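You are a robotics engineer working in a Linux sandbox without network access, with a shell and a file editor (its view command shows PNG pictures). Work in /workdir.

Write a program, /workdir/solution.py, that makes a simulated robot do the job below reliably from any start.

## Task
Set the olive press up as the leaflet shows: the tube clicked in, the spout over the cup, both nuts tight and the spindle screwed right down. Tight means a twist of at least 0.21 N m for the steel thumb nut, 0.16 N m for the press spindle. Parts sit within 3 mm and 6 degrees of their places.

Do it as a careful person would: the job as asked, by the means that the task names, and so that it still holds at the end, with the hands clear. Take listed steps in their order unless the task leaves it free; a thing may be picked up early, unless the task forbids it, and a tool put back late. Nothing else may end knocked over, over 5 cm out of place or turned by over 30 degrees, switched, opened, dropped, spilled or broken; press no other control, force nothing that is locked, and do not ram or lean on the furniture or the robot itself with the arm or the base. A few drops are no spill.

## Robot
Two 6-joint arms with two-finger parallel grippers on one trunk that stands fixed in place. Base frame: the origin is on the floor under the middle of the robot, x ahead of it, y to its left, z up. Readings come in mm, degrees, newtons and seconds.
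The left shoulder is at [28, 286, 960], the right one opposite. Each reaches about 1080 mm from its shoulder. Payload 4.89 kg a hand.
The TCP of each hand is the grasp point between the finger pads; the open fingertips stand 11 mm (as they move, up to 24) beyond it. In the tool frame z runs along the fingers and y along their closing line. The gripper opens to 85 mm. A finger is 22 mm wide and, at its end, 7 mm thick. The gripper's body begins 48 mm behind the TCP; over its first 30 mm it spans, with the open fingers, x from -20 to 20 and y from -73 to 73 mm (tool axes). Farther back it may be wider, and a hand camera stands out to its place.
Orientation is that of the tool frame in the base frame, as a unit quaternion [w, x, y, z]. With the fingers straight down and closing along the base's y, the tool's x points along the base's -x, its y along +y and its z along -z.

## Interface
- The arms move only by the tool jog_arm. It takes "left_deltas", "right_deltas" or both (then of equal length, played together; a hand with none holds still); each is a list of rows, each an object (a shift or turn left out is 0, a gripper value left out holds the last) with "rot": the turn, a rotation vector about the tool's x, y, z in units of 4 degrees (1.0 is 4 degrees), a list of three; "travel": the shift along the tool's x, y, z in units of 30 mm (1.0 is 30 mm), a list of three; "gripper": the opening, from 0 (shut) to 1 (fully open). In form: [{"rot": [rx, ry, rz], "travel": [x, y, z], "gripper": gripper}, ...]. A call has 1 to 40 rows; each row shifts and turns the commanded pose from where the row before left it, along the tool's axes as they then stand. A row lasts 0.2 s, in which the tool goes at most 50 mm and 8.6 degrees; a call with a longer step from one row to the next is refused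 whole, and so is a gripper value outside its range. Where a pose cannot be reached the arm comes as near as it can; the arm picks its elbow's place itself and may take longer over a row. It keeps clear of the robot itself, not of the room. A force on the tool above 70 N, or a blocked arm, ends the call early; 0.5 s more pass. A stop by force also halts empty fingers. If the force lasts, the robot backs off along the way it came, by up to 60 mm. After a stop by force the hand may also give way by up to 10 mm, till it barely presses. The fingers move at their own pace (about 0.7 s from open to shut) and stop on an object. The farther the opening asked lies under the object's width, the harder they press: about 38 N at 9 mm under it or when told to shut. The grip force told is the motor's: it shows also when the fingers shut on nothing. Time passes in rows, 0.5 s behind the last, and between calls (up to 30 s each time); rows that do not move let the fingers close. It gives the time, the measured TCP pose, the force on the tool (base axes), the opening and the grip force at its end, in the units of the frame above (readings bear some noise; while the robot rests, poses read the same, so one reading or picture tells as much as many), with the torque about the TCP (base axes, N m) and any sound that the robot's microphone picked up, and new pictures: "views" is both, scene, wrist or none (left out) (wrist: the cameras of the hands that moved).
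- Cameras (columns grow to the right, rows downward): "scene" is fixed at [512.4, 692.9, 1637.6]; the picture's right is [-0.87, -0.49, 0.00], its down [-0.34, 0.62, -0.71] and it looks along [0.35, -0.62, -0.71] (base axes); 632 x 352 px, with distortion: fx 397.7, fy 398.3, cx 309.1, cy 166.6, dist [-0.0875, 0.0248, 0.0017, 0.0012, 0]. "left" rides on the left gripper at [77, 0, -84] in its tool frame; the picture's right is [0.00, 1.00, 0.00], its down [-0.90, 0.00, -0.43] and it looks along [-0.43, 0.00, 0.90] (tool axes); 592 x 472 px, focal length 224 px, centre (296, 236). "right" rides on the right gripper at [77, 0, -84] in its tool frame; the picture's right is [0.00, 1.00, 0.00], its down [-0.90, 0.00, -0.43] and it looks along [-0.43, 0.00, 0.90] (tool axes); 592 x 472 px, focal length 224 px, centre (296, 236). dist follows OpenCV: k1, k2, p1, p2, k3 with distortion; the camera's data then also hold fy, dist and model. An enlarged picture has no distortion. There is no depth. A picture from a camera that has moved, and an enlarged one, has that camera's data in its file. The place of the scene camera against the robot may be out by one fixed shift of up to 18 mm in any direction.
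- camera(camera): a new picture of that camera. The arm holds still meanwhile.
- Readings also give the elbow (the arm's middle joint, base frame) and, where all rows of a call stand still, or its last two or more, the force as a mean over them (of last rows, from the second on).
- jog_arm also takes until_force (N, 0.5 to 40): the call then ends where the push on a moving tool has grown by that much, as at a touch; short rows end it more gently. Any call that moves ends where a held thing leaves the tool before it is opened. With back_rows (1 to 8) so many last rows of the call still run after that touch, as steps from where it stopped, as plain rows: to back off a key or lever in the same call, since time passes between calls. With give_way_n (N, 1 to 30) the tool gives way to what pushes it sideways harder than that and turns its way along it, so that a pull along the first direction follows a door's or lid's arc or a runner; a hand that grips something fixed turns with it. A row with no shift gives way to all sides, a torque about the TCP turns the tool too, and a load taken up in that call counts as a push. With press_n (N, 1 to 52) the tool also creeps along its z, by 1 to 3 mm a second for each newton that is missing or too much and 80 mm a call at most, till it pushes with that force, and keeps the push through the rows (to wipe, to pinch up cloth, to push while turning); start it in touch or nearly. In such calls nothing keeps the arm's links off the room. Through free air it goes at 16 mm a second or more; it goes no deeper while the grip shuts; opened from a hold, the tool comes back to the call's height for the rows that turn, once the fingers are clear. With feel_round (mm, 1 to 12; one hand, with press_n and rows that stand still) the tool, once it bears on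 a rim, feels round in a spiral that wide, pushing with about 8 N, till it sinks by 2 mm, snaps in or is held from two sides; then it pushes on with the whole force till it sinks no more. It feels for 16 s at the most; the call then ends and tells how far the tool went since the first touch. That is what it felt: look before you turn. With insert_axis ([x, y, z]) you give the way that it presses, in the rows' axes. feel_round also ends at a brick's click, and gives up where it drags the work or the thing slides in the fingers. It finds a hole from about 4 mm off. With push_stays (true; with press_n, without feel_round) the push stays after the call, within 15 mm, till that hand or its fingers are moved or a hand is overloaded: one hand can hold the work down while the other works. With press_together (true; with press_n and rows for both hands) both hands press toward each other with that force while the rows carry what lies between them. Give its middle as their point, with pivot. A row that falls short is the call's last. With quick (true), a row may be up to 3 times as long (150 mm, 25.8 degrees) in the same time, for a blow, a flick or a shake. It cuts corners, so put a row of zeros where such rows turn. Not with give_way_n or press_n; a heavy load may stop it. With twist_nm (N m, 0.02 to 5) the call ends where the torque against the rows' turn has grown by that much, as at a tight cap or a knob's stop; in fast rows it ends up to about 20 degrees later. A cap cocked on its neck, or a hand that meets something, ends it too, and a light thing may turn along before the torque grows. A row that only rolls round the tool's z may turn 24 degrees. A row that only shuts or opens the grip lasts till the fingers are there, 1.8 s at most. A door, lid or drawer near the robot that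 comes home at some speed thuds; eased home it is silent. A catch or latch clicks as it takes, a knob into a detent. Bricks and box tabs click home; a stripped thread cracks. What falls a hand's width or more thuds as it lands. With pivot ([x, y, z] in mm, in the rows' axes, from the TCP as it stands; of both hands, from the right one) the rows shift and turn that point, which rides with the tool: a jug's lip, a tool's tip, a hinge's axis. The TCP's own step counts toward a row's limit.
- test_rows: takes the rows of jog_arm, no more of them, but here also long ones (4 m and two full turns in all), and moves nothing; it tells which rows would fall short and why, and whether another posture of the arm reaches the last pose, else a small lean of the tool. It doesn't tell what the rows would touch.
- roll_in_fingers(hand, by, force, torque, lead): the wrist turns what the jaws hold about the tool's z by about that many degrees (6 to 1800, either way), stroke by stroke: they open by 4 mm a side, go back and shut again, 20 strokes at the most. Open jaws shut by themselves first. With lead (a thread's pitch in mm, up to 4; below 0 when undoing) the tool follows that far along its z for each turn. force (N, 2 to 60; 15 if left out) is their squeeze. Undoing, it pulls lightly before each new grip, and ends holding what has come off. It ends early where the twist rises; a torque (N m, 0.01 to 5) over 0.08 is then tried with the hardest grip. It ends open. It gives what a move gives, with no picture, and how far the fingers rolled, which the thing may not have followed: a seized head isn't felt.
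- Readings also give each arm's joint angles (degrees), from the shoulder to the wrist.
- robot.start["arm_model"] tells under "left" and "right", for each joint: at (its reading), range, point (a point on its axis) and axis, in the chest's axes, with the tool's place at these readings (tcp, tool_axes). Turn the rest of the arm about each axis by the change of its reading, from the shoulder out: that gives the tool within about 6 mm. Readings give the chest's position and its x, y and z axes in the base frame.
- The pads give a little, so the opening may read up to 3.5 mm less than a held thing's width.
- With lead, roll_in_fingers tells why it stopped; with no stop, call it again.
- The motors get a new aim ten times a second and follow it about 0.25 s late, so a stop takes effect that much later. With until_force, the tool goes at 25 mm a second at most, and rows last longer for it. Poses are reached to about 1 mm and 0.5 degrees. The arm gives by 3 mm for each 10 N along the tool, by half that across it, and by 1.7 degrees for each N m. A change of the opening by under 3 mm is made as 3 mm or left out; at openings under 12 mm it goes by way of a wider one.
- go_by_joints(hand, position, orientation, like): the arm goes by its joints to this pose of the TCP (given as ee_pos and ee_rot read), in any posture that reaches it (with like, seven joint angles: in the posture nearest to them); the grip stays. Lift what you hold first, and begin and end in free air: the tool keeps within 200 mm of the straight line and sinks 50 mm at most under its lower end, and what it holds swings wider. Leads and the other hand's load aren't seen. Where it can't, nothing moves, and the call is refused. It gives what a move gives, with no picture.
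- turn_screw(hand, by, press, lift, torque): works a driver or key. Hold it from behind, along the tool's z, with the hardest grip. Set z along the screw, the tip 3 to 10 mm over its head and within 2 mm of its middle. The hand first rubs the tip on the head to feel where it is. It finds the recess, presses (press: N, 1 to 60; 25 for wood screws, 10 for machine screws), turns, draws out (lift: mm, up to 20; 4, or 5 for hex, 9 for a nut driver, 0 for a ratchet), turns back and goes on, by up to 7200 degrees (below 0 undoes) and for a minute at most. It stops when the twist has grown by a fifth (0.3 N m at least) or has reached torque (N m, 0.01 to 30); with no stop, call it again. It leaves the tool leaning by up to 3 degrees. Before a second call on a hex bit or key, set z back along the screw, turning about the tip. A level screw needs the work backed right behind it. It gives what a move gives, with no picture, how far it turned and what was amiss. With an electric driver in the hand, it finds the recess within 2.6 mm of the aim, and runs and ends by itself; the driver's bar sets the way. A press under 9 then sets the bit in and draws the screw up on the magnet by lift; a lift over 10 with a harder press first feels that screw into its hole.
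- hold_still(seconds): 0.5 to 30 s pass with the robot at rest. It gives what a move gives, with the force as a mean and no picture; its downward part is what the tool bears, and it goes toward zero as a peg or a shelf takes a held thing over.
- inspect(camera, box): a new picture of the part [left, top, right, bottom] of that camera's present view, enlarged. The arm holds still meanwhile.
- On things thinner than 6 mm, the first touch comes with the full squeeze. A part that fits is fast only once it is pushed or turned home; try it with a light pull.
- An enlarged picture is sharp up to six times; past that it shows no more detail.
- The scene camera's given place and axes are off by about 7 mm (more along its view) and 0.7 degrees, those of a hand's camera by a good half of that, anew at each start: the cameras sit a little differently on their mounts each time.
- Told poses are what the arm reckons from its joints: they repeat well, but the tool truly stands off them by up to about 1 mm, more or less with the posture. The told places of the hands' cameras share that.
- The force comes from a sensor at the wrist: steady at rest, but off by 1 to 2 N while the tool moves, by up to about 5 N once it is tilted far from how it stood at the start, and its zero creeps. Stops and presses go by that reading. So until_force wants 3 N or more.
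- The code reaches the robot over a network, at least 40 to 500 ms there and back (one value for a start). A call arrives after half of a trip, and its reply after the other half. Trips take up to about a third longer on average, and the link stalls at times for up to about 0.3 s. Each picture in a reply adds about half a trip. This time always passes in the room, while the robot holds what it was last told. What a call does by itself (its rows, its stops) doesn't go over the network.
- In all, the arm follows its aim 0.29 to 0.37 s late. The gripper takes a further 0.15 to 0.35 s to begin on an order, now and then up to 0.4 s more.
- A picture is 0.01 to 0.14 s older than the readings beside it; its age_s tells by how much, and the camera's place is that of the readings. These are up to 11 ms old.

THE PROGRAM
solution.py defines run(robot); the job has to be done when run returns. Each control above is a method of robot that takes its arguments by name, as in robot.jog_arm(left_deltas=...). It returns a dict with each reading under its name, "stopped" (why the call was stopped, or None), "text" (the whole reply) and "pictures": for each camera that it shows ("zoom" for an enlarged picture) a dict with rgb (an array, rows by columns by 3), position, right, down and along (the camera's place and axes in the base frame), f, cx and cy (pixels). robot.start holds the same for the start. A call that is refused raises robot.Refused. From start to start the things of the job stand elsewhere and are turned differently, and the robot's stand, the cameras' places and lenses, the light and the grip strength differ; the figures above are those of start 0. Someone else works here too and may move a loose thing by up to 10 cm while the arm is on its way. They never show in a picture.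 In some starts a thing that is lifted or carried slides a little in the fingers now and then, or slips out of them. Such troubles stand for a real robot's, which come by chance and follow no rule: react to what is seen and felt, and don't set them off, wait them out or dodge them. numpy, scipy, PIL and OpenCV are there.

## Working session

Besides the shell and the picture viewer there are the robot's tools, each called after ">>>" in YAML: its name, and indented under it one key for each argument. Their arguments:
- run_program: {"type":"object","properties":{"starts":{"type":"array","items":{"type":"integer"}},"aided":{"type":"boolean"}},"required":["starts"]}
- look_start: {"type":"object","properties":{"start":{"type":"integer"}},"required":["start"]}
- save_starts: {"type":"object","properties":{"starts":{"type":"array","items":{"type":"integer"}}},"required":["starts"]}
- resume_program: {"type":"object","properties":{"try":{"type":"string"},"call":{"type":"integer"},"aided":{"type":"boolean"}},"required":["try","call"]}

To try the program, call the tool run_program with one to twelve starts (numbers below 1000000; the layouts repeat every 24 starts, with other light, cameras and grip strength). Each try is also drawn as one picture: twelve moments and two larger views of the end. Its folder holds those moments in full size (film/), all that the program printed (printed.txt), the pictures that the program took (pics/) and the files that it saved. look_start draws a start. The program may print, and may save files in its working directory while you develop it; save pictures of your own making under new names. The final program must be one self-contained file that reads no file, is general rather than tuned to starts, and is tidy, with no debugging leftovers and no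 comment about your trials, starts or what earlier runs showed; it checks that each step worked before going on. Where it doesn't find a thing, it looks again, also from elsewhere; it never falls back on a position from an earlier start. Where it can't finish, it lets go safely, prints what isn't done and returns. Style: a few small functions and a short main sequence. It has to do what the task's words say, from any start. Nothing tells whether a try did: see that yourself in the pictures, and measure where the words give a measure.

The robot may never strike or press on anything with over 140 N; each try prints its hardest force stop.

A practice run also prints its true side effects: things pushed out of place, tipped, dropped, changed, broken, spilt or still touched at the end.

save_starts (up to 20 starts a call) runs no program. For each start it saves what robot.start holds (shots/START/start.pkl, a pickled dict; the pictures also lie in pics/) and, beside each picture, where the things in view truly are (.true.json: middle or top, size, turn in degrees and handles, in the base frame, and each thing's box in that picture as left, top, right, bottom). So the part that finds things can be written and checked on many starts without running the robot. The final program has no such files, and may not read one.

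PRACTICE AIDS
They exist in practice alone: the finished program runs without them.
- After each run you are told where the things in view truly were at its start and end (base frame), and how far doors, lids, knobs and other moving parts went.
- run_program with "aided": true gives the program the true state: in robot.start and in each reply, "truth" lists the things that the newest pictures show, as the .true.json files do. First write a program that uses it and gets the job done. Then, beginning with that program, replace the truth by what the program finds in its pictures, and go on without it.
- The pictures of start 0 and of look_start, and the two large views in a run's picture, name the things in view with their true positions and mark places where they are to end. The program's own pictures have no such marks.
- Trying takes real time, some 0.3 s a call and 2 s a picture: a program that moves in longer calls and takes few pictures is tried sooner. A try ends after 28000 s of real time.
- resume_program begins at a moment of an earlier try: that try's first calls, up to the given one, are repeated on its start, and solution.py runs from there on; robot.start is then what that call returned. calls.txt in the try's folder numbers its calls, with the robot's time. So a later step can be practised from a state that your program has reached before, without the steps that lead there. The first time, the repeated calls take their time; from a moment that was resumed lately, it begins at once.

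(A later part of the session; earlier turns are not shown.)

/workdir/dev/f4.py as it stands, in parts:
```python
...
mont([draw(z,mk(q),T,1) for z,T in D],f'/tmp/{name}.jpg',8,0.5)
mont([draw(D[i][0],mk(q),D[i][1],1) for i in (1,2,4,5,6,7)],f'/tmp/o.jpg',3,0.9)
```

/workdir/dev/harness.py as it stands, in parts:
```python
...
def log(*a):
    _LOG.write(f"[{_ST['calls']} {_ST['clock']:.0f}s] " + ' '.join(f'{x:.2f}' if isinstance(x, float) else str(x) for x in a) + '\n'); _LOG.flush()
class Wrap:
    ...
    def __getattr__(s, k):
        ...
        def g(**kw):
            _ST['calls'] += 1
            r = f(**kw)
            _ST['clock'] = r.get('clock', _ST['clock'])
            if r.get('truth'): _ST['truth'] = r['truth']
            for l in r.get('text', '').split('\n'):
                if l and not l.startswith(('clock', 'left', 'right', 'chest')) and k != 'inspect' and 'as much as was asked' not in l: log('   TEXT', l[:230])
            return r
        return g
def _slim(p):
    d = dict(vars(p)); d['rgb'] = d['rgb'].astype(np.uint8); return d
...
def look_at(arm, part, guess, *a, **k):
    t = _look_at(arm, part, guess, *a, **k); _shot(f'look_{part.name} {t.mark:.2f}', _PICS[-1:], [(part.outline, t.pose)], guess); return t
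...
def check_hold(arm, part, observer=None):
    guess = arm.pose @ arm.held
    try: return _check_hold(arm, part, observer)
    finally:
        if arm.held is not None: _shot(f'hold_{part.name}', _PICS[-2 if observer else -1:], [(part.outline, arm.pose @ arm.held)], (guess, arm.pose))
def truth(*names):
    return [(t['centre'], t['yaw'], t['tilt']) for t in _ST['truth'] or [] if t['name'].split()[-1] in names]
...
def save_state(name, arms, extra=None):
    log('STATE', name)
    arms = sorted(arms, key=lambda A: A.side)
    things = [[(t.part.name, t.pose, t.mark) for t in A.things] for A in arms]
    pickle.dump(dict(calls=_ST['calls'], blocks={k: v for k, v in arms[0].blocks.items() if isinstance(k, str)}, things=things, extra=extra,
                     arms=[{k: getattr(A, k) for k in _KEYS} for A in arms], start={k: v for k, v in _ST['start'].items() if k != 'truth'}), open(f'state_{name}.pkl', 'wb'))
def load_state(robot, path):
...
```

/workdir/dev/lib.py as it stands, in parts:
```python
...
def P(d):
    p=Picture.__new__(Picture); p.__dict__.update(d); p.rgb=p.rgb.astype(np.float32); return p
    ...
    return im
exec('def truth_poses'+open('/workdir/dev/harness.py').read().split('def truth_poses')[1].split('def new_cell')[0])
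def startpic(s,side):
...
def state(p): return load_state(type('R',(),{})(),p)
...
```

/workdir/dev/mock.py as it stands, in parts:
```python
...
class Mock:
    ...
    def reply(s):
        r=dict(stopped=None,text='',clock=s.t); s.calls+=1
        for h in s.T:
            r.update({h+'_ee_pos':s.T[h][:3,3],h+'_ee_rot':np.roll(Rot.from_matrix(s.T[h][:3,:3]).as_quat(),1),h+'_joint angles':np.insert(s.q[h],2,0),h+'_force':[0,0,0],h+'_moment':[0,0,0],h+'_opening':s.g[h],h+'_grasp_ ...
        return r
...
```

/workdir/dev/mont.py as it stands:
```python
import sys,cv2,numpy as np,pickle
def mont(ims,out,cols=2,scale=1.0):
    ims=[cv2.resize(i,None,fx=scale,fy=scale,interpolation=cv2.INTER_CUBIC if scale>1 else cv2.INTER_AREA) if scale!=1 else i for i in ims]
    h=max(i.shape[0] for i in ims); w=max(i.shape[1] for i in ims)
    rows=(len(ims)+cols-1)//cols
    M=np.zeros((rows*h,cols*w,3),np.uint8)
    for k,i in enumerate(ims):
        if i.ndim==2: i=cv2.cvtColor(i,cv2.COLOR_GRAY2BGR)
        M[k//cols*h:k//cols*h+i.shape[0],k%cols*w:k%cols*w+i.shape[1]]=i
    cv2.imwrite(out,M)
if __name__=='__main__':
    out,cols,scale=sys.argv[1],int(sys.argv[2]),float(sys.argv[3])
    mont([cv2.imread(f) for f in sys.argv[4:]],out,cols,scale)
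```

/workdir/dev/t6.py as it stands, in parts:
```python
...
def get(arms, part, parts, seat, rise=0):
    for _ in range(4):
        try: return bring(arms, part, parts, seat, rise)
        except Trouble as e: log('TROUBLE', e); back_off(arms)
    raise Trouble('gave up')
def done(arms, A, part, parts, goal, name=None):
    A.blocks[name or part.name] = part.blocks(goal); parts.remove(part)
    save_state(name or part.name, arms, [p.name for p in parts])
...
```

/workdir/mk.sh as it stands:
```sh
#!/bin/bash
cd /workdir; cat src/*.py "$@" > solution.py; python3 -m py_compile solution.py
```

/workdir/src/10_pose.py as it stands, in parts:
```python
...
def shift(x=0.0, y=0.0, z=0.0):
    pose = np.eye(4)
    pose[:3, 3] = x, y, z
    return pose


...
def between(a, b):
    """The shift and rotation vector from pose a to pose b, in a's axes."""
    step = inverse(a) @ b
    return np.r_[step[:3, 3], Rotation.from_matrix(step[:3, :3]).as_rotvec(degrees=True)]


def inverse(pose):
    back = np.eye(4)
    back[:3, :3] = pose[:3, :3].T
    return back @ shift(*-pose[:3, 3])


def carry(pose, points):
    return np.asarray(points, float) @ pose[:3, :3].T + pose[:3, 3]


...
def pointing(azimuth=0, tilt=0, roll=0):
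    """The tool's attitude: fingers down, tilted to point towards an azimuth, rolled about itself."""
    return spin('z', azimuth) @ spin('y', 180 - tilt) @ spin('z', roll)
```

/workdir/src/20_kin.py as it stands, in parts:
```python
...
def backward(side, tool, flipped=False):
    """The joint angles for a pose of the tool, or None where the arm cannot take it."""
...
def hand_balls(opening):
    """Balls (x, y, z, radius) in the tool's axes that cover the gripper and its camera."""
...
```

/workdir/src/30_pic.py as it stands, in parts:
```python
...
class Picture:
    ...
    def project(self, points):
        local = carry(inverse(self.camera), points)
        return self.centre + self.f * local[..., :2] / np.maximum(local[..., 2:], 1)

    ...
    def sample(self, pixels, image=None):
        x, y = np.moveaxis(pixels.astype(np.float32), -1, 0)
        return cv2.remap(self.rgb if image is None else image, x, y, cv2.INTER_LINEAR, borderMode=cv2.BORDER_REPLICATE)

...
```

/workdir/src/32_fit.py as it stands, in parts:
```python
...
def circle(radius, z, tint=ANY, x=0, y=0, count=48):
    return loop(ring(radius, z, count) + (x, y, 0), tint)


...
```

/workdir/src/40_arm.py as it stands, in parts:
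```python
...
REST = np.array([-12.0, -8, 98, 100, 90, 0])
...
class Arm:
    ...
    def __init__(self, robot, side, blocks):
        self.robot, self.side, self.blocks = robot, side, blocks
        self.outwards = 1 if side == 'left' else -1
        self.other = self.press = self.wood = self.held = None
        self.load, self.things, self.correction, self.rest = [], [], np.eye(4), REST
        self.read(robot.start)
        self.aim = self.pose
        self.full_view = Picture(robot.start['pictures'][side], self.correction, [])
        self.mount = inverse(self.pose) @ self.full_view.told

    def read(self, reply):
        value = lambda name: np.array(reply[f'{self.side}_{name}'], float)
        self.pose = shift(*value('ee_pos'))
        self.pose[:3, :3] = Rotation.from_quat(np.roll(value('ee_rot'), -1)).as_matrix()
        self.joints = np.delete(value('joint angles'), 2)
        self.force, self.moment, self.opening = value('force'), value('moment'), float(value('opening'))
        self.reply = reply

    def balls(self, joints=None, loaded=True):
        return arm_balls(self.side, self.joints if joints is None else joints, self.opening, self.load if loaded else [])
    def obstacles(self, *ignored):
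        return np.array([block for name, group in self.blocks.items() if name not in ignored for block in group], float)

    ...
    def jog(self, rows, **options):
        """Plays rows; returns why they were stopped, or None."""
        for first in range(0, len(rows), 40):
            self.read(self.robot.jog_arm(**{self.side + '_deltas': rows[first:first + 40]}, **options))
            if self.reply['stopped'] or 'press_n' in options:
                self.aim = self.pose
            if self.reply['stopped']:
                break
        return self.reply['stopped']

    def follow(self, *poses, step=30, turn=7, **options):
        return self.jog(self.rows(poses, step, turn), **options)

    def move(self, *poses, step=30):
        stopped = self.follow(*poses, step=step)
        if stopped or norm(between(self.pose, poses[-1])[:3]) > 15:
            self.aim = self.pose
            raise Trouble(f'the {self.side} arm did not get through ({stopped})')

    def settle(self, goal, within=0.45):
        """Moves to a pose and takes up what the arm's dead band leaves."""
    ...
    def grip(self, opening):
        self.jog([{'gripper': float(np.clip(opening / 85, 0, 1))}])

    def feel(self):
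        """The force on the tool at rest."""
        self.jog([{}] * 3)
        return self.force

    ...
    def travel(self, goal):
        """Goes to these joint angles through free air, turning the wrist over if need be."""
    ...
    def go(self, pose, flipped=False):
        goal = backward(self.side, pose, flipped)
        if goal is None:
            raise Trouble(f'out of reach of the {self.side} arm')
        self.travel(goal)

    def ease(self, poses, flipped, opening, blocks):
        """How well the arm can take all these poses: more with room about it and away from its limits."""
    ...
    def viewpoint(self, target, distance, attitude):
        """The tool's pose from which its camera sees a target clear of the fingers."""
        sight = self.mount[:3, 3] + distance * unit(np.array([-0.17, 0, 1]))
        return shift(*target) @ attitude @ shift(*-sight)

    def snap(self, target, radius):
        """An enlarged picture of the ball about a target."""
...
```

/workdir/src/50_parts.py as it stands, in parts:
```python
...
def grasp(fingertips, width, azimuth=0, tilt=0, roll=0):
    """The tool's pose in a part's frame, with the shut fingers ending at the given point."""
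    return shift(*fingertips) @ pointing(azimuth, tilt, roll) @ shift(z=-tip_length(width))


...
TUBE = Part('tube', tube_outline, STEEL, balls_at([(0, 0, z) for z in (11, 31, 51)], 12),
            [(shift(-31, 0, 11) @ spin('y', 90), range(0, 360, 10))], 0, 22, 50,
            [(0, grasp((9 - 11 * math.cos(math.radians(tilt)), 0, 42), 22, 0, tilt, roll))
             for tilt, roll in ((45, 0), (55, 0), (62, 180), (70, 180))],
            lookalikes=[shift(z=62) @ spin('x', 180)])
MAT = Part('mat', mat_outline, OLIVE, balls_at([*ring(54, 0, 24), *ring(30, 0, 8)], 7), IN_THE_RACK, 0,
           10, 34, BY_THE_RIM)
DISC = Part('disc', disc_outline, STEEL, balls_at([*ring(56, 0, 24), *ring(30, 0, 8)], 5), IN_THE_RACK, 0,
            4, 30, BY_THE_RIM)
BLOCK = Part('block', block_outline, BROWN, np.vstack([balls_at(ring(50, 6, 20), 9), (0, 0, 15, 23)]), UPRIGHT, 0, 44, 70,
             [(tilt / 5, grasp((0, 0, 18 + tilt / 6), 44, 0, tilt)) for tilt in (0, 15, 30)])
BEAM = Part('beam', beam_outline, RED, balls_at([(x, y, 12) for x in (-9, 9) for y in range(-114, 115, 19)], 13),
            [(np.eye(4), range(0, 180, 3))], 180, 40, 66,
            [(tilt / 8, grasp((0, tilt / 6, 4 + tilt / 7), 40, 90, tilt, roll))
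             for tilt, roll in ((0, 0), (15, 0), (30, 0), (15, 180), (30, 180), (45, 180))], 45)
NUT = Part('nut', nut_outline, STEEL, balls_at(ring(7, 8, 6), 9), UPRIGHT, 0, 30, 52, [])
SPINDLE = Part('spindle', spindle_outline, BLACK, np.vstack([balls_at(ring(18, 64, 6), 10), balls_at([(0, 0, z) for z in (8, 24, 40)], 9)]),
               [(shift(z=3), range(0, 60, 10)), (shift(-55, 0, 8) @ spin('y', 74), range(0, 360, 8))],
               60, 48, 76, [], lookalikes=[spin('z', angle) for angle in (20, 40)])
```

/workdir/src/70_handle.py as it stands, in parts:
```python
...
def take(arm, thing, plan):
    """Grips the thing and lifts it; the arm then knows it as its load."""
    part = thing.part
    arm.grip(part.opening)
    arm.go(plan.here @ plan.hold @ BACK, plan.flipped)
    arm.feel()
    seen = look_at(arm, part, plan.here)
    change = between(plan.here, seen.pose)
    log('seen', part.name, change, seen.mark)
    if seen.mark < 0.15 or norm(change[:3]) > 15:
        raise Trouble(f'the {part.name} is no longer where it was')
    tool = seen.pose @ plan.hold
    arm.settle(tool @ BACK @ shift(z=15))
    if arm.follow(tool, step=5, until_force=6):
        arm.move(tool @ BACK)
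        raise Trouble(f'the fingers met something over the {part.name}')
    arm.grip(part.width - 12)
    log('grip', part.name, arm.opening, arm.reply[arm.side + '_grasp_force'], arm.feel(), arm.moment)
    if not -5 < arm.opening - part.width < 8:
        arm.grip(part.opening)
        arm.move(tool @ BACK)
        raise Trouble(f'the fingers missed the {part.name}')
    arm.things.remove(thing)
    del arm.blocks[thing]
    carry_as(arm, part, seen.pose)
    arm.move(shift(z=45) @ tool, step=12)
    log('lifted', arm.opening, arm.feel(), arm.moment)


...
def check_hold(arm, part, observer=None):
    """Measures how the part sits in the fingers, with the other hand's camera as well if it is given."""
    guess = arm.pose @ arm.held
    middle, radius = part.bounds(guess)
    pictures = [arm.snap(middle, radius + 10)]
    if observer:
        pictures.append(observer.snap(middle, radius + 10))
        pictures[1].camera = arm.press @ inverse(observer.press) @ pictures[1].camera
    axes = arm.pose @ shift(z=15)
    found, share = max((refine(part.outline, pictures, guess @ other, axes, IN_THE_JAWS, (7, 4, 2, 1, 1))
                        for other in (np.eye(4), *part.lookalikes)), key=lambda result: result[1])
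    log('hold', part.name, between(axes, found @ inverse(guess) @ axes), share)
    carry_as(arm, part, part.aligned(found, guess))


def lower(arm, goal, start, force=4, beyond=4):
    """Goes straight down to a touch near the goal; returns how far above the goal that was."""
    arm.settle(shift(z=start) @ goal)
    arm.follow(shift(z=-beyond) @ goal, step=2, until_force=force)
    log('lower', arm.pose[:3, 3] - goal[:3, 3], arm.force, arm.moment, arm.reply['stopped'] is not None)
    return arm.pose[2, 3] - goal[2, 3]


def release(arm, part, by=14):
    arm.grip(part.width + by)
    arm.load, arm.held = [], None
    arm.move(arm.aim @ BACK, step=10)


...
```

>>> resume_program:
  try: "014_start5"
  call: 73
  aided: true

```text
start 5: the program crashed; ended at 204 s after 10 calls; force stops 1, the hardest at 70 N; side effects: press pan is still touched; picture: runs/015_start5/film.png
truly, at the start (base frame, mm): blue tasting cup middle [823.0, 451.0, 763.0], turned -91.0 degrees; spouted oil pan middle [758.0, 275.0, 752.0], turned 84.0 degrees; woven press mat middle [933.0, -233.0, 806.0], turned 0.0 degrees; woven press mat middle [933.0, -285.0, 806.0], turned 0.0 degrees; steel press disc middle [932.0, -441.0, 806.0], turned 0.0 degrees; woven press mat middle [933.0, -337.0, 806.0], turned 0.0 degrees; woven press mat middle [932.0, -389.0, 806.0], turned 0.0 degrees; wooden pressure block middle [780.0, -222.0, 758.0], turned -84.0 degrees; red cross beam middle [923.0, 354.0, 752.0], turned 85.0 degrees; centre tube middle [738.0, 464.0, 751.0], turned -15.0 degrees; steel thumb nut middle [654.0, -344.0, 748.0], turned 178.0 degrees; steel thumb nut middle [790.0, -323.0, 748.0], turned 89.0 degrees; press spindle middle [806.0,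 -532.0, 757.0], turned -121.0 degrees
truly, at the end (base frame, mm): blue tasting cup middle [751.0, 0.0, 777.0], turned -105.0 degrees; spouted oil pan middle [718.0, 223.0, 752.0], turned 85.0 degrees; woven press mat middle [933.0, -233.0, 806.0], turned 0.0 degrees; woven press mat middle [933.0, -285.0, 806.0], turned 0.0 degrees; steel press disc middle [932.0, -441.0, 806.0], turned 0.0 degrees; woven press mat middle [933.0, -337.0, 806.0], turned 0.0 degrees; woven press mat middle [932.0, -389.0, 806.0], turned 0.0 degrees; wooden pressure block middle [780.0, -222.0, 758.0], turned -84.0 degrees; red cross beam middle [923.0, 354.0, 752.0], turned 85.0 degrees; centre tube middle [738.0, 464.0, 751.0], turned -15.0 degrees; steel thumb nut middle [654.0, -344.0, 748.0], turned 178.0 degrees; steel thumb nut middle [790.0, -323.0, 748.0], turned 89.0 degrees; press spindle middle [806.0, -532.0, 757.0], turned -121.0 degrees; spindle block middle [750.0, -412.0, 755.0], turned -90.0 degrees; leaflet middle [1175.0, 6.0, 873.0], turned -82.0 degrees
Traceback (most recent call last):
  File "solution.py", line 1059, in run
    A.move(tool @ shift(z=z)); log(z, A.pose[:3, 3], A.feel())
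    ~~~~~~^^^^^^^^^^^^^^^^^^^
  File "solution.py", line 521, in move
    raise Trouble(f'the {self.side} arm did not get through ({stopped})')
<run_path>.Trouble: the left arm did not get through (stopped in row 2 (left hand): the force on the tool passed its limit at 70 N (the readings are from after the stop); the commanded pose is now the measured one)
```

```bash
cd /workdir && cat runs/015*/log.txt | cut -c1-300
```

```text
[62 0s] [773.8 210.9 825.7] [-0.5 -0.3 -0.2]
[64 191s] stopped in row 10 (left hand): the force on the tool changed by as much as was asked; the commanded pose now lies on the row's line, as far along as the tool got [ 0.14  0.24 16.4   0.11  0.02  0.  ] [-0.5 -0.4  1.1] [ 0.05 -0.01  0.  ] [-0.6  0.3  0.6]
[67 196s] stopped in row 10 (left hand): the force on the tool changed by as much as was asked; the commanded pose now lies on the row's line, as far along as the tool got [-0.41 -0.23 16.5   0.11  0.02  0.  ] [-0.7 -0.4  1.6] [ 0.07 -0.04  0.  ] [-0.2  0.1  0.3]
[70 202s] stopped in row 10 (left hand): the force on the tool changed by as much as was asked; the commanded pose now lies on the row's line, as far along as the tool got [ 0.25  0.04 16.4  -0.3   0.29 -0.  ] [-0.9  0.   0.8] [-0.03 -0.08  0.01] [-0.8 -0.1  0. ]
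[72 204s]    TEXT stops so far: 1, the hardest at 70 N
[72 204s]    TEXT stopped in row 2 (left hand): the force on the tool passed its limit at 70 N (the readings are from after the stop); the commanded pose is now the measured one
```

```bash
cd /workdir && python3 - <<'E'
s=open('dev/harness.py').read()
s=s.replace("""            return r
        return g""","""            if r.get('stopped') and 'as much as was asked' not in r['stopped']:
                for h in ('left', 'right'):
                    if h + '_deltas' in kw: log('   at', np.array(r[h + '_ee_pos']), r[h + '_force'], r[h + '_opening'])
            return r
        return g""")
open('dev/harness.py','w').write(s)
E
grep STATE runs/014_start0/log.txt
cat > dev/t7.py <<'E'
def run(robot):
    robot = Wrap(robot)
    L, R, goal = load_state(robot, '/workdir/runs/014_start0/state_over_tube.pkl')
    A = L; tool = goal @ inverse(A.held)
    lower(A, tool, 22)
    log('mean', A.feel())
    for f in (10, 20, 30, 40, 50):
        A.jog([{}] * 10, press_n=f, insert_axis=list(-A.pose[2, :3]))
        log('push', f, between(goal, A.pose @ A.held), A.force, A.reply.get('left_mean force'), A.moment, truth('tube', 'pan'))
    check_hold(A, TUBE, R)
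    log('after', between(goal, A.pose @ A.held), truth('tube', 'pan'))
    for z in (1, 2, 3, 4):
        A.move(shift(z=1) @ A.aim); log('pull', between(goal, A.pose @ A.held), A.feel())
    A.move(shift(z=-4) @ A.aim)
    release(A, TUBE)
    t = look_at(A, TUBE, goal); log('placed', between(goal, t.pose), t.mark, truth('tube', 'pan'))
E
./mk.sh dev/harness.py dev/t7.py
```

```text
[37 106s] STATE cal
[56 153s] STATE over_cup
[65 167s] STATE cup
[85 208s] STATE over_pan
[91 217s] STATE pan
[111 258s] STATE over_tube
[123 292s] STATE tube
```

>>> resume_program:
  try: "014_start0"
  call: 112
  aided: true

```text
start 0: the program crashed; ended at 300 s after 25 calls; force stops 0; side effects: none; picture: runs/016_start0/film.png
truly, at the start (base frame, mm): blue tasting cup middle [898.0, 396.0, 763.0], turned -112.0 degrees; spouted oil pan middle [830.0, 234.0, 752.0], turned -97.0 degrees; woven press mat middle [927.0, -250.0, 806.0], turned -16.0 degrees; woven press mat middle [913.0, -300.0, 806.0], turned -16.0 degrees; steel press disc middle [871.0, -450.0, 806.0], turned -16.0 degrees; woven press mat middle [899.0, -350.0, 806.0], turned -16.0 degrees; woven press mat middle [885.0, -400.0, 806.0], turned -16.0 degrees; wooden pressure block middle [708.0, -277.0, 758.0], turned -121.0 degrees; red cross beam middle [1030.0, 297.0, 752.0], turned 66.0 degrees; centre tube middle [692.0, 248.0, 751.0], turned 73.0 degrees; steel thumb nut middle [656.0, -437.0, 748.0], turned -103.0 degrees; steel thumb nut middle [723.0, -400.0, 748.0], turned -131.0 degrees; press spindle middle [727.0, -472.0, 781.0], turned -97.0 degrees
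truly, at the end (base frame, mm): blue tasting cup middle [754.0, -50.0, 777.0], turned -122.0 degrees; spouted oil pan middle [854.0, -50.0, 822.0], turned -90.0 degrees; woven press mat middle [927.0, -250.0, 806.0], turned -16.0 degrees; woven press mat middle [913.0, -300.0, 806.0], turned -16.0 degrees; steel press disc middle [871.0, -450.0, 806.0], turned -16.0 degrees; woven press mat middle [899.0, -350.0, 806.0], turned -16.0 degrees; woven press mat middle [885.0, -400.0, 806.0], turned -16.0 degrees; wooden pressure block middle [708.0, -277.0, 758.0], turned -121.0 degrees; red cross beam middle [1030.0, 297.0, 752.0], turned 66.0 degrees; centre tube middle [869.0, -50.0, 845.0], turned 145.0 degrees; steel thumb nut middle [656.0, -437.0, 748.0], turned -103.0 degrees; steel thumb nut middle [723.0, -400.0, 748.0], turned -131.0 degrees; press spindle middle [727.0, -472.0, 781.0], turned -97.0 degrees; mat rack middle [899.0, -350.0, 761.0], turned -106.0 degrees; leaflet middle [1163.0, -114.0, 873.0], turned -93.0 degrees; spindle block middle [727.0, -472.0, 755.0], turned -97.0 degrees
Traceback (most recent call last):
  File "solution.py", line 1066, in run
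    release(A, TUBE)
    ~~~~~~~^^^^^^^^^
  File "solution.py", line 949, in release
    arm.move(arm.aim @ BACK, step=10)
    ~~~~~~~~^^^^^^^^^^^^^^^^^^^^^^^^^
  File "solution.py", line 521, in move
    raise Trouble(f'the {self.side} arm did not get through ({stopped})')
<run_path>.Trouble: the left arm did not get through (None)
```

```bash
cd /workdir && cat runs/016*/log.txt | cut -c1-300
```

```text
[117 270s] lower [ 0.26 -0.    3.31] [ 1.6 -1.5  3.1] [0.19 0.28 0.06] True
[118 272s] mean [ 1.3 -1.6  2.1]
[119 274s] push 10 [ 0.82  0.13  3.    0.27 -0.72 -0.27] [ 1.1 -1.7  9.7] [0.8, -1.34, 8.3] [0.19 0.09 0.12] [([855.0, -50.0, 822.0], -90.0, 0), ([871.0, -51.0, 846.0], 149.0, 2)]
[120 277s] push 20 [ 0.99 -0.05  2.58  0.27 -1.34 -0.31] [-0.5 -0.4 20.1] [-0.37, -0.72, 17.95] [ 0.12 -0.01  0.1 ] [([855.0, -50.0, 822.0], -90.0, 0), ([871.0, -51.0, 846.0], 148.0, 1)]
[121 280s]    TEXT heard: snap
[121 280s] push 30 [ 1.18 -0.14 -0.38  0.12 -1.84 -0.03] [-0.9  0.4 27.9] [-0.6, -0.42, 26.78] [-0.03 -0.21  0.12] [([856.0, -51.0, 822.0], -90.0, 0), ([870.0, -51.0, 845.0], 147.0, 0)]
[122 282s] push 40 [  1.59   0.14 -21.75   0.13  -2.25  -0.19] [-1.  -1.2 34.9] [-0.38, -1.04, 29.36] [-0.01 -0.25  0.11] [([856.0, -51.0, 822.0], -90.0, 0), ([871.0, -51.0, 845.0], 145.0, 0)]
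[123 285s] push 50 [  0.8    0.09 -32.44   0.09  -2.63  -0.23] [-1.6  0.6 49.7] [-1.61, 0.59, 43.72] [-0.04 -0.02  0.03] [([856.0, -51.0, 822.0], -90.0, 0), ([871.0, -51.0, 845.0], 145.0, 0)]
[125 285s] hold tube [-3.26 -0.94 -3.23 -0.48  1.8  -0.47] 0.19
[125 285s] after [ -0.89  -0.81 -28.04   0.09  -0.83  -0.23] [([856.0, -51.0, 822.0], -90.0, 0), ([871.0, -51.0, 845.0], 145.0, 0)]
[127 288s] pull [ -0.88  -0.82 -28.03   0.04  -0.84  -0.12] [-2.1  0.3 48. ]
[129 290s] pull [ -0.88  -0.82 -28.03   0.04  -0.84  -0.12] [-1.6  0.3 46.4]
[131 293s] pull [ -0.88  -0.82 -28.03   0.04  -0.84  -0.12] [-1.5  0.2 45. ]
[133 295s] pull [ -0.88  -0.82 -27.93   0.04  -0.84  -0.12] [-1.6  0.1 43.2]
```

```bash
cd /workdir && python3 - <<'E'
s=open('src/40_arm.py').read()
s=s.replace("""        self.reply = reply
""","""        self.reply = reply
        self.sounds += ''.join(line for line in reply.get('text', '').splitlines() if line.startswith('heard'))
""")
s=s.replace("""        self.read(robot.start)
""","""        self.sounds = ''
        self.read(robot.start)
""")
s=s.replace("if self.reply['stopped'] or 'press_n' in options:\n                self.aim = self.pose\n            if self.reply['stopped']:\n                break","if self.reply['stopped']:\n                self.aim = self.pose\n                break")
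open('src/40_arm.py','w').write(s)
s=open('src/60_look.py').read()
open('src/60_look.py','w').write(s)
s=open('src/70_handle.py').read()
s=s.replace("IN_THE_JAWS, (7, 4, 2, 1, 1))","IN_THE_JAWS, (radius / 6 + 4, 7, 4, 2, 1, 1))")
s=s.replace("""    arm.grip(part.width - 12)
    log('grip'""","""    there = look_at(arm, part, seen.pose)
    log('there', between(seen.pose, there.pose), there.mark)
    arm.grip(part.width - 12)
    log('grip'""")
open('src/70_handle.py','w').write(s)
s=open('dev/t6.py').read()
open('dev/common.py','w').write(s[:s.index('def run')])
E
cat > dev/t7.py <<'E'
def click(A, top):
    blocks = A.obstacles('tube', 'table')
    tools = [top @ grasp((0, 0, 0), 0, az, tilt) @ shift(x=-11 * np.sign(tilt)) for az in range(-60, 61, 15) for tilt in (15, 25, 35)]
    tool = max(tools, key=lambda T: A.ease([T, shift(z=25) @ T], False, 0, blocks))
    A.go(shift(z=25) @ tool); A.grip(0)
    A.settle(shift(z=8) @ tool)
    log('click from', A.joints, tool[:3, 2], A.feel())
    for depth in range(0, 24, 2):
        A.move(shift(z=-depth) @ tool); log(depth, A.pose[:3, 3] - tool[:3, 3], A.force, truth('tube', 'pan'))
        if 'snap' in A.sounds or A.force[2] > 55: break
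    A.move(shift(z=30) @ tool, step=10)
def run(robot):
    robot = Wrap(robot)
    L, R, goal = load_state(robot, '/workdir/runs/014_start0/state_over_tube.pkl'); arms = (R, L)
    parts = [TUBE, MAT, MAT, DISC, MAT, MAT, BLOCK, BEAM, NUT, NUT, SPINDLE]
    A = L; tool = goal @ inverse(A.held)
    lower(A, tool, 22)
    release(A, TUBE)
    A.blocks['tube'] = TUBE.blocks(goal)
    click(A, A.press @ shift(z=878))
    done(arms, A, TUBE, parts, goal)
    top = 814
    for k, part in enumerate((MAT, MAT, DISC, MAT, MAT)):
        z = max(856, top + 23)
        A, goal = get(arms, part, parts, shift(z=z))
        check_hold(A, part, A.other)
        save_state(f'over_layer{k}', arms, goal)
        tool = goal @ inverse(A.held)
        lower(A, tool, 890 - z, beyond=0)
        check_hold(A, part, A.other)
        release(A, part, 8)
        log('layer', k, truth(part.name, 'pan'))
        top += part.width
        done(arms, A, part, parts, A.press @ shift(z=top - 7), f'layer{k}')
E
./mk.sh dev/harness.py dev/common.py dev/t7.py
```

```text
(no output)
```

>>> resume_program:
  try: "014_start0"
  call: 112
  aided: true

```text
start 0: the program crashed; ended at 295 s after 26 calls; force stops 0; side effects: press tube is still touched; picture: runs/017_start0/film.png
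truly, at the start (base frame, mm): blue tasting cup middle [898.0, 396.0, 763.0], turned -112.0 degrees; spouted oil pan middle [830.0, 234.0, 752.0], turned -97.0 degrees; woven press mat middle [927.0, -250.0, 806.0], turned -16.0 degrees; woven press mat middle [913.0, -300.0, 806.0], turned -16.0 degrees; steel press disc middle [871.0, -450.0, 806.0], turned -16.0 degrees; woven press mat middle [899.0, -350.0, 806.0], turned -16.0 degrees; woven press mat middle [885.0, -400.0, 806.0], turned -16.0 degrees; wooden pressure block middle [708.0, -277.0, 758.0], turned -121.0 degrees; red cross beam middle [1030.0, 297.0, 752.0], turned 66.0 degrees; centre tube middle [692.0, 248.0, 751.0], turned 73.0 degrees; steel thumb nut middle [656.0, -437.0, 748.0], turned -103.0 degrees; steel thumb nut middle [723.0, -400.0, 748.0], turned -131.0 degrees; press spindle middle [727.0, -472.0, 781.0], turned -97.0 degrees
truly, at the end (base frame, mm): blue tasting cup middle [754.0, -50.0, 777.0], turned -122.0 degrees; spouted oil pan middle [856.0, -51.0, 822.0], turned -90.0 degrees; woven press mat middle [927.0, -250.0, 806.0], turned -16.0 degrees; woven press mat middle [913.0, -300.0, 806.0], turned -16.0 degrees; steel press disc middle [871.0, -450.0, 806.0], turned -16.0 degrees; woven press mat middle [899.0, -350.0, 806.0], turned -16.0 degrees; woven press mat middle [885.0, -400.0, 806.0], turned -16.0 degrees; wooden pressure block middle [708.0, -277.0, 758.0], turned -121.0 degrees; red cross beam middle [1030.0, 297.0, 752.0], turned 66.0 degrees; centre tube middle [870.0, -51.0, 845.0], turned 147.0 degrees; steel thumb nut middle [656.0, -437.0, 748.0], turned -103.0 degrees; press spindle middle [727.0, -472.0, 781.0], turned -97.0 degrees; leaflet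 middle [1163.0, -114.0, 873.0], turned -93.0 degrees; mat rack middle [899.0, -350.0, 761.0], turned -106.0 degrees; spindle block middle [727.0, -472.0, 755.0], turned -97.0 degrees
Traceback (most recent call last):
  File "solution.py", line 1087, in run
    click(A, A.press @ shift(z=878))
    ~~~~~^^^^^^^^^^^^^^^^^^^^^^^^^^^
  File "solution.py", line 1076, in click
    A.move(shift(z=-depth) @ tool); log(depth, A.pose[:3, 3] - tool[:3, 3], A.force, truth('tube', 'pan'))
    ~~~~~~^^^^^^^^^^^^^^^^^^^^^^^^
  File "solution.py", line 522, in move
    raise Trouble(f'the {self.side} arm did not get through ({stopped})')
<run_path>.Trouble: the left arm did not get through (None)
```

```bash
cd /workdir && cat runs/017*/log.txt | cut -c1-300
```

```text
[117 270s] lower [0.06 0.3  3.21] [ 1.5 -1.6  2.1] [0.18 0.19 0.12] True
[127 285s] click from [ 22.8  57.2  47.5 129.6  93.4   7. ] [ 0.41 -0.11 -0.91] [ 1.  -0.5  0.7]
[128 286s] 0 [-0.05  0.39  0.1 ] [ 0.4 -0.4  1. ] [([855.0, -50.0, 822.0], -90.0, 0), ([870.0, -50.0, 846.0], 147.0, 0)]
[129 287s] 2 [-0.15  0.39 -0.7 ] [ 0.5 -1.1  3.7] [([855.0, -50.0, 822.0], -90.0, 0), ([870.0, -50.0, 846.0], 147.0, 0)]
[130 288s] 4 [-0.15  0.39 -0.8 ] [ 0.  -0.9  5.9] [([855.0, -50.0, 822.0], -90.0, 0), ([870.0, -50.0, 846.0], 147.0, 0)]
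[131 289s] 6 [-0.05  0.29 -0.8 ] [ 0.4 -0.7  9. ] [([855.0, -50.0, 822.0], -90.0, 0), ([870.0, -50.0, 846.0], 147.0, 0)]
[132 290s] 8 [ 0.05  0.19 -0.9 ] [ 0.1 -0.7 11.8] [([855.0, -50.0, 822.0], -90.0, 0), ([870.0, -50.0, 846.0], 147.0, 0)]
[133 291s] 10 [ 0.25 -0.01 -0.9 ] [ 0.  -0.4 14.9] [([855.0, -50.0, 822.0], -90.0, 0), ([870.0, -50.0, 846.0], 147.0, 0)]
[134 292s] 12 [ 0.05 -0.31 -0.9 ] [-0.2 -0.6 17.7] [([855.0, -50.0, 822.0], -90.0, 0), ([870.0, -51.0, 846.0], 147.0, 1)]
[135 293s] 14 [ 0.35 -0.61 -1.  ] [-0.1 -0.4 20.6] [([855.0, -50.0, 822.0], -90.0, 0), ([870.0, -51.0, 846.0], 147.0, 1)]
[136 294s] 16 [ 0.35 -0.21 -1.1 ] [ 0.1 -0.8 23.2] [([855.0, -50.0, 822.0], -90.0, 0), ([871.0, -51.0, 846.0], 147.0, 1)]
[137 295s]    TEXT heard: snap
```

```bash
cd /workdir && python3 - <<'E'
s=open('dev/t7.py').read()
s=s.replace("range(0, 24, 2)","range(0, 48, 4)").replace("A.move(shift(z=-depth) @ tool); log(depth, A.pose[:3, 3] - tool[:3, 3], A.force, truth('tube', 'pan'))","A.follow(shift(z=-depth) @ tool)")
open('dev/t7.py','w').write(s)
E
./mk.sh dev/harness.py dev/common.py dev/t7.py
```

```text
(no output)
```

>>> resume_program:
  try: "014_start0"
  call: 112
  aided: true

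```text
start 0: the program crashed; ended at 328 s after 37 calls; force stops 0; side effects: none; picture: runs/018_start0/film.png
truly, at the start (base frame, mm): blue tasting cup middle [898.0, 396.0, 763.0], turned -112.0 degrees; spouted oil pan middle [830.0, 234.0, 752.0], turned -97.0 degrees; woven press mat middle [927.0, -250.0, 806.0], turned -16.0 degrees; woven press mat middle [913.0, -300.0, 806.0], turned -16.0 degrees; steel press disc middle [871.0, -450.0, 806.0], turned -16.0 degrees; woven press mat middle [899.0, -350.0, 806.0], turned -16.0 degrees; woven press mat middle [885.0, -400.0, 806.0], turned -16.0 degrees; wooden pressure block middle [708.0, -277.0, 758.0], turned -121.0 degrees; red cross beam middle [1030.0, 297.0, 752.0], turned 66.0 degrees; centre tube middle [692.0, 248.0, 751.0], turned 73.0 degrees; steel thumb nut middle [656.0, -437.0, 748.0], turned -103.0 degrees; steel thumb nut middle [723.0, -400.0, 748.0], turned -131.0 degrees; press spindle middle [727.0, -472.0, 781.0], turned -97.0 degrees
truly, at the end (base frame, mm): blue tasting cup middle [754.0, -50.0, 777.0], turned -122.0 degrees; spouted oil pan middle [855.0, -50.0, 822.0], turned -90.0 degrees; woven press mat middle [927.0, -250.0, 806.0], turned -16.0 degrees; woven press mat middle [913.0, -300.0, 806.0], turned -16.0 degrees; steel press disc middle [871.0, -450.0, 806.0], turned -16.0 degrees; woven press mat middle [899.0, -350.0, 806.0], turned -16.0 degrees; woven press mat middle [885.0, -400.0, 806.0], turned -16.0 degrees; wooden pressure block middle [708.0, -277.0, 758.0], turned -121.0 degrees; red cross beam middle [1030.0, 297.0, 752.0], turned 66.0 degrees; centre tube middle [870.0, -50.0, 845.0], turned 147.0 degrees; steel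 thumb nut middle [656.0, -437.0, 748.0], turned -103.0 degrees; steel thumb nut middle [723.0, -400.0, 748.0], turned -131.0 degrees; press spindle middle [727.0, -472.0, 781.0], turned -97.0 degrees; spindle block middle [727.0, -472.0, 755.0], turned -97.0 degrees; mat rack middle [899.0, -350.0, 761.0], turned -106.0 degrees
Traceback (most recent call last):
  File "solution.py", line 1092, in run
    A, goal = get(arms, part, parts, shift(z=z))
              ~~~^^^^^^^^^^^^^^^^^^^^^^^^^^^^^^^
  File "solution.py", line 1064, in get
    raise Trouble('gave up')
<run_path>.Trouble: gave up
```

```bash
cd /workdir && cat runs/018*/log.txt | cut -c1-300
```

```text
[117 270s] lower [0.06 0.3  3.21] [ 1.5 -1.6  2.1] [0.18 0.19 0.12] True
[127 285s] click from [ 22.8  57.2  47.5 129.6  93.4   7. ] [ 0.41 -0.11 -0.91] [ 1.  -0.5  0.7]
[133 291s]    TEXT heard: snap
[134 293s] STATE tube
[138 302s] round right spindle [ 727. -474.] 0.70; nut [ 724. -403.] 0.67; mat [ 884. -402.] 0.62; nut [ 657. -440.] 0.57; mat [ 897. -353.] 0.55; block [ 709. -279.] 0.45; mat [ 928. -252.] 0.42; mat [ 911. -303.] 0.39; disc [ 871. -453.] 0.46;
[139 302s] closer mat [ 882.85 -402.23  806.  ] 0.66913015
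[139 302s] TROUBLE no way to take the mat
[141 308s] round right spindle [ 727. -474.] 0.71; nut [ 724. -403.] 0.68; mat [ 884. -403.] 0.60; nut [ 657. -440.] 0.54; mat [ 897. -352.] 0.50; block [ 709. -279.] 0.45; mat [ 911. -302.] 0.42; mat [ 927. -246.] 0.19; disc [ 868. -452.] 0.43;
[142 308s] closer mat [ 882.23 -402.2   806.  ] 0.66117406
[142 308s] TROUBLE no way to take the mat
[144 316s] round right nut [ 724. -403.] 0.72; spindle [ 727. -474.] 0.69; mat [ 884. -403.] 0.57; nut [ 657. -440.] 0.57; mat [ 898. -352.] 0.47; block [ 709. -279.] 0.44; mat [ 928. -252.] 0.37; mat [ 912. -300.] 0.35; disc [ 871. -453.] 0.48;
[145 316s] closer mat [ 882.6  -402.54  806.  ] 0.5799625
[145 316s] TROUBLE no way to take the mat
[147 323s] round right nut [ 724. -403.] 0.72; spindle [ 727. -474.] 0.70; mat [ 884. -401.] 0.63; nut [ 657. -440.] 0.56; mat [ 897. -352.] 0.50; mat [ 927. -252.] 0.41; block [ 709. -279.] 0.40; mat [ 919. -296.] 0.26; disc [ 870. -452.] 0.46;
[148 323s] closer mat [ 883.48 -402.19  806.  ] 0.5951984
[148 323s] TROUBLE no way to take the mat
```

```bash
cd /workdir && cat > dev/t7.py <<'E'
def run(robot):
    robot = Wrap(robot)
    L, R, _ = load_state(robot, '/workdir/runs/014_start0/state_cal.pkl'); arms = (R, L)
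    L.travel(REST)
    tool = shift(640, -60, 1080) @ pointing(90, 0, 180)
    R.go(tool)
    target = carry(tool, (0, 0, -20))
    L.go(L.viewpoint(target, 230, pointing(-90, 80))); L.feel()
    out = []
    for op in (4, 12, 20, 34, 52, 76):
        R.grip(op); R.feel()
        out.append((_slim(L.snap(target, 85)), R.pose, R.opening))
    pickle.dump(out, open('fing.pkl', 'wb'))
E
./mk.sh dev/harness.py dev/common.py dev/t7.py; cat > /tmp/a.py <<'E'
exec(open('/workdir/dev/lib.py').read())
L,R,_=state('runs/014_start0/state_cal.pkl')
tool = shift(640, -60, 1080) @ pointing(90, 0, 180)
print(backward('right',tool), tool[:3,0])
target = carry(tool, (0, 0, -20))
print(backward('left',L.viewpoint(target, 230, pointing(-90, 80))))
E
python3 /tmp/a.py
```

```text
[ 20.51  24.77  68.72  93.49  90.   110.51] [-0.  1.  0.]
None
```

```bash
cd /workdir && cat > /tmp/a.py <<'E'
exec(open('/workdir/dev/lib.py').read())
L,R,_=state('runs/014_start0/state_cal.pkl')
for y in (-60,-150):
  tool = shift(640, y, 1080) @ pointing(90, 0, 180)
  target = carry(tool, (0, 0, -20))
  for az in (-90,-80):
    for t in (55,65,75,85):
      for roll in (0,180): print(y,az,t,roll,backward('left',L.viewpoint(target, 230, pointing(az, t,roll))))
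E
python3 /tmp/a.py | grep -v None
```

```text
-60 -90 55 0 [  5.21  14.38  80.42 102.2   35.34 -80.96]
-60 -90 55 180 [  0.93  13.51  89.29 104.13  35.01  91.62]
-60 -90 65 0 [  1.4   13.72  88.21 104.94  25.04 -86.68]
-60 -90 65 180 [ -1.81  14.75  95.68 106.56  25.06  85.73]
-60 -80 55 0 [  6.15   9.19  90.32 121.17  38.11 -63.21]
-60 -80 55 180 [  1.61   7.52 100.35 123.9   36.64 109.7 ]
-60 -80 65 0 [  2.09   8.83  99.59 132.6   27.6  -63.12]
-60 -80 65 180 [ -1.4    9.57 108.13 135.48  26.35 109.69]
-150 -90 55 0 [ 13.53  19.9   75.89 114.27  37.21 -67.24]
-150 -90 55 180 [  9.56  18.26  86.22 117.81  36.12 106.36]
-150 -90 65 0 [  9.98  19.26  85.36 125.01  26.8  -67.39]
-150 -90 65 180 [  6.97  19.84  93.86 128.27  25.89 106.13]
-150 -80 55 0 [ 15.11  15.53  84.7  131.44  42.12 -50.75]
-150 -80 55 180 [ 11.09  13.39  96.04 136.64  40.16 123.92]
-150 -80 65 0 [ 11.5   15.58  94.42 148.17  32.52 -47.01]
-150 -80 65 180 [  8.38  16.3  103.78 154.15  30.67 128.17]
-150 -80 75 0 [  8.66  19.7  101.03 170.78  23.77 -37.47]
-150 -80 75 180 [  6.69  23.7  107.86 178.54  22.3  139.19]
```

```bash
cd /workdir && sed -i 's/pointing(-90, 80)/pointing(-90, 62)/' dev/t7.py && ./mk.sh dev/harness.py dev/common.py dev/t7.py
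```

```text
(no output)
```

>>> resume_program:
  try: "014_start0"
  call: 37

```text
start 0: the program ran to its end; ended at 141 s after 22 calls; force stops 0; side effects: none; picture: runs/019_start0/film.png
truly, at the start (base frame, mm): blue tasting cup middle [898.0, 396.0, 763.0], turned -112.0 degrees; spouted oil pan middle [830.0, 234.0, 752.0], turned -97.0 degrees; woven press mat middle [927.0, -250.0, 806.0], turned -16.0 degrees; woven press mat middle [913.0, -300.0, 806.0], turned -16.0 degrees; steel press disc middle [871.0, -450.0, 806.0], turned -16.0 degrees; woven press mat middle [899.0, -350.0, 806.0], turned -16.0 degrees; woven press mat middle [885.0, -400.0, 806.0], turned -16.0 degrees; wooden pressure block middle [708.0, -277.0, 758.0], turned -121.0 degrees; red cross beam middle [1030.0, 297.0, 752.0], turned 66.0 degrees; centre tube middle [692.0, 248.0, 751.0], turned 73.0 degrees; steel thumb nut middle [656.0, -437.0, 748.0], turned -103.0 degrees; steel thumb nut middle [723.0, -400.0, 748.0], turned -131.0 degrees; press spindle middle [727.0, -472.0, 781.0], turned -97.0 degrees
truly, at the end (base frame, mm): blue tasting cup middle [898.0, 396.0, 763.0], turned -112.0 degrees; spouted oil pan middle [830.0, 234.0, 752.0], turned -97.0 degrees; woven press mat middle [927.0, -250.0, 806.0], turned -16.0 degrees; woven press mat middle [913.0, -300.0, 806.0], turned -16.0 degrees; steel press disc middle [871.0, -450.0, 806.0], turned -16.0 degrees; woven press mat middle [899.0, -350.0, 806.0], turned -16.0 degrees; woven press mat middle [885.0, -400.0, 806.0], turned -16.0 degrees; wooden pressure block middle [708.0, -277.0, 758.0], turned -121.0 degrees; red cross beam middle [1030.0, 297.0, 752.0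], turned 66.0 degrees; centre tube middle [692.0, 248.0, 751.0], turned 73.0 degrees; steel thumb nut middle [656.0, -437.0, 748.0], turned -103.0 degrees; steel thumb nut middle [723.0, -400.0, 748.0], turned -131.0 degrees; press spindle middle [727.0, -472.0, 781.0], turned -97.0 degrees
```

```bash
cd /workdir && cat > /tmp/a.py <<'E'
exec(open('/workdir/dev/lib.py').read())
out=pickle.load(open(glob.glob('runs/019*/fing.pkl')[0],'rb')); ims=[]
for d,T,op in out:
    p=P(d); k=4
    Y,Z=np.meshgrid(np.arange(-75,75,1/k),np.arange(-90,35,1/k))
    X=carry(T,np.dstack([np.full(Y.shape,11.),Y,Z]))
    im=np.ascontiguousarray(p.sample(p.project(X))[...,::-1].astype(np.uint8))
    for v in range(-70,80,10): cv2.line(im,((v+75)*k,0),((v+75)*k,999),(0,255,255) if v==0 else (200,200,0),1) if v%20==0 else 0
    for v in range(-80,40,20): cv2.line(im,(0,(v+90)*k),(999,(v+90)*k),(0,255,255) if v==0 else (200,200,0),1)
    for x,y,z,r in hand_balls(op):
        if y>0 and x>=0: cv2.circle(im,(int((y+75)*k),int((z+90)*k)),int(r*k),(0,0,255),1)
    cv2.putText(im,str(op),(5,20),0,.7,(0,255,0),2); ims.append(im)
mont(ims,'/tmp/o.jpg',3)
E
python3 /tmp/a.py
```

```text
(no output)
```

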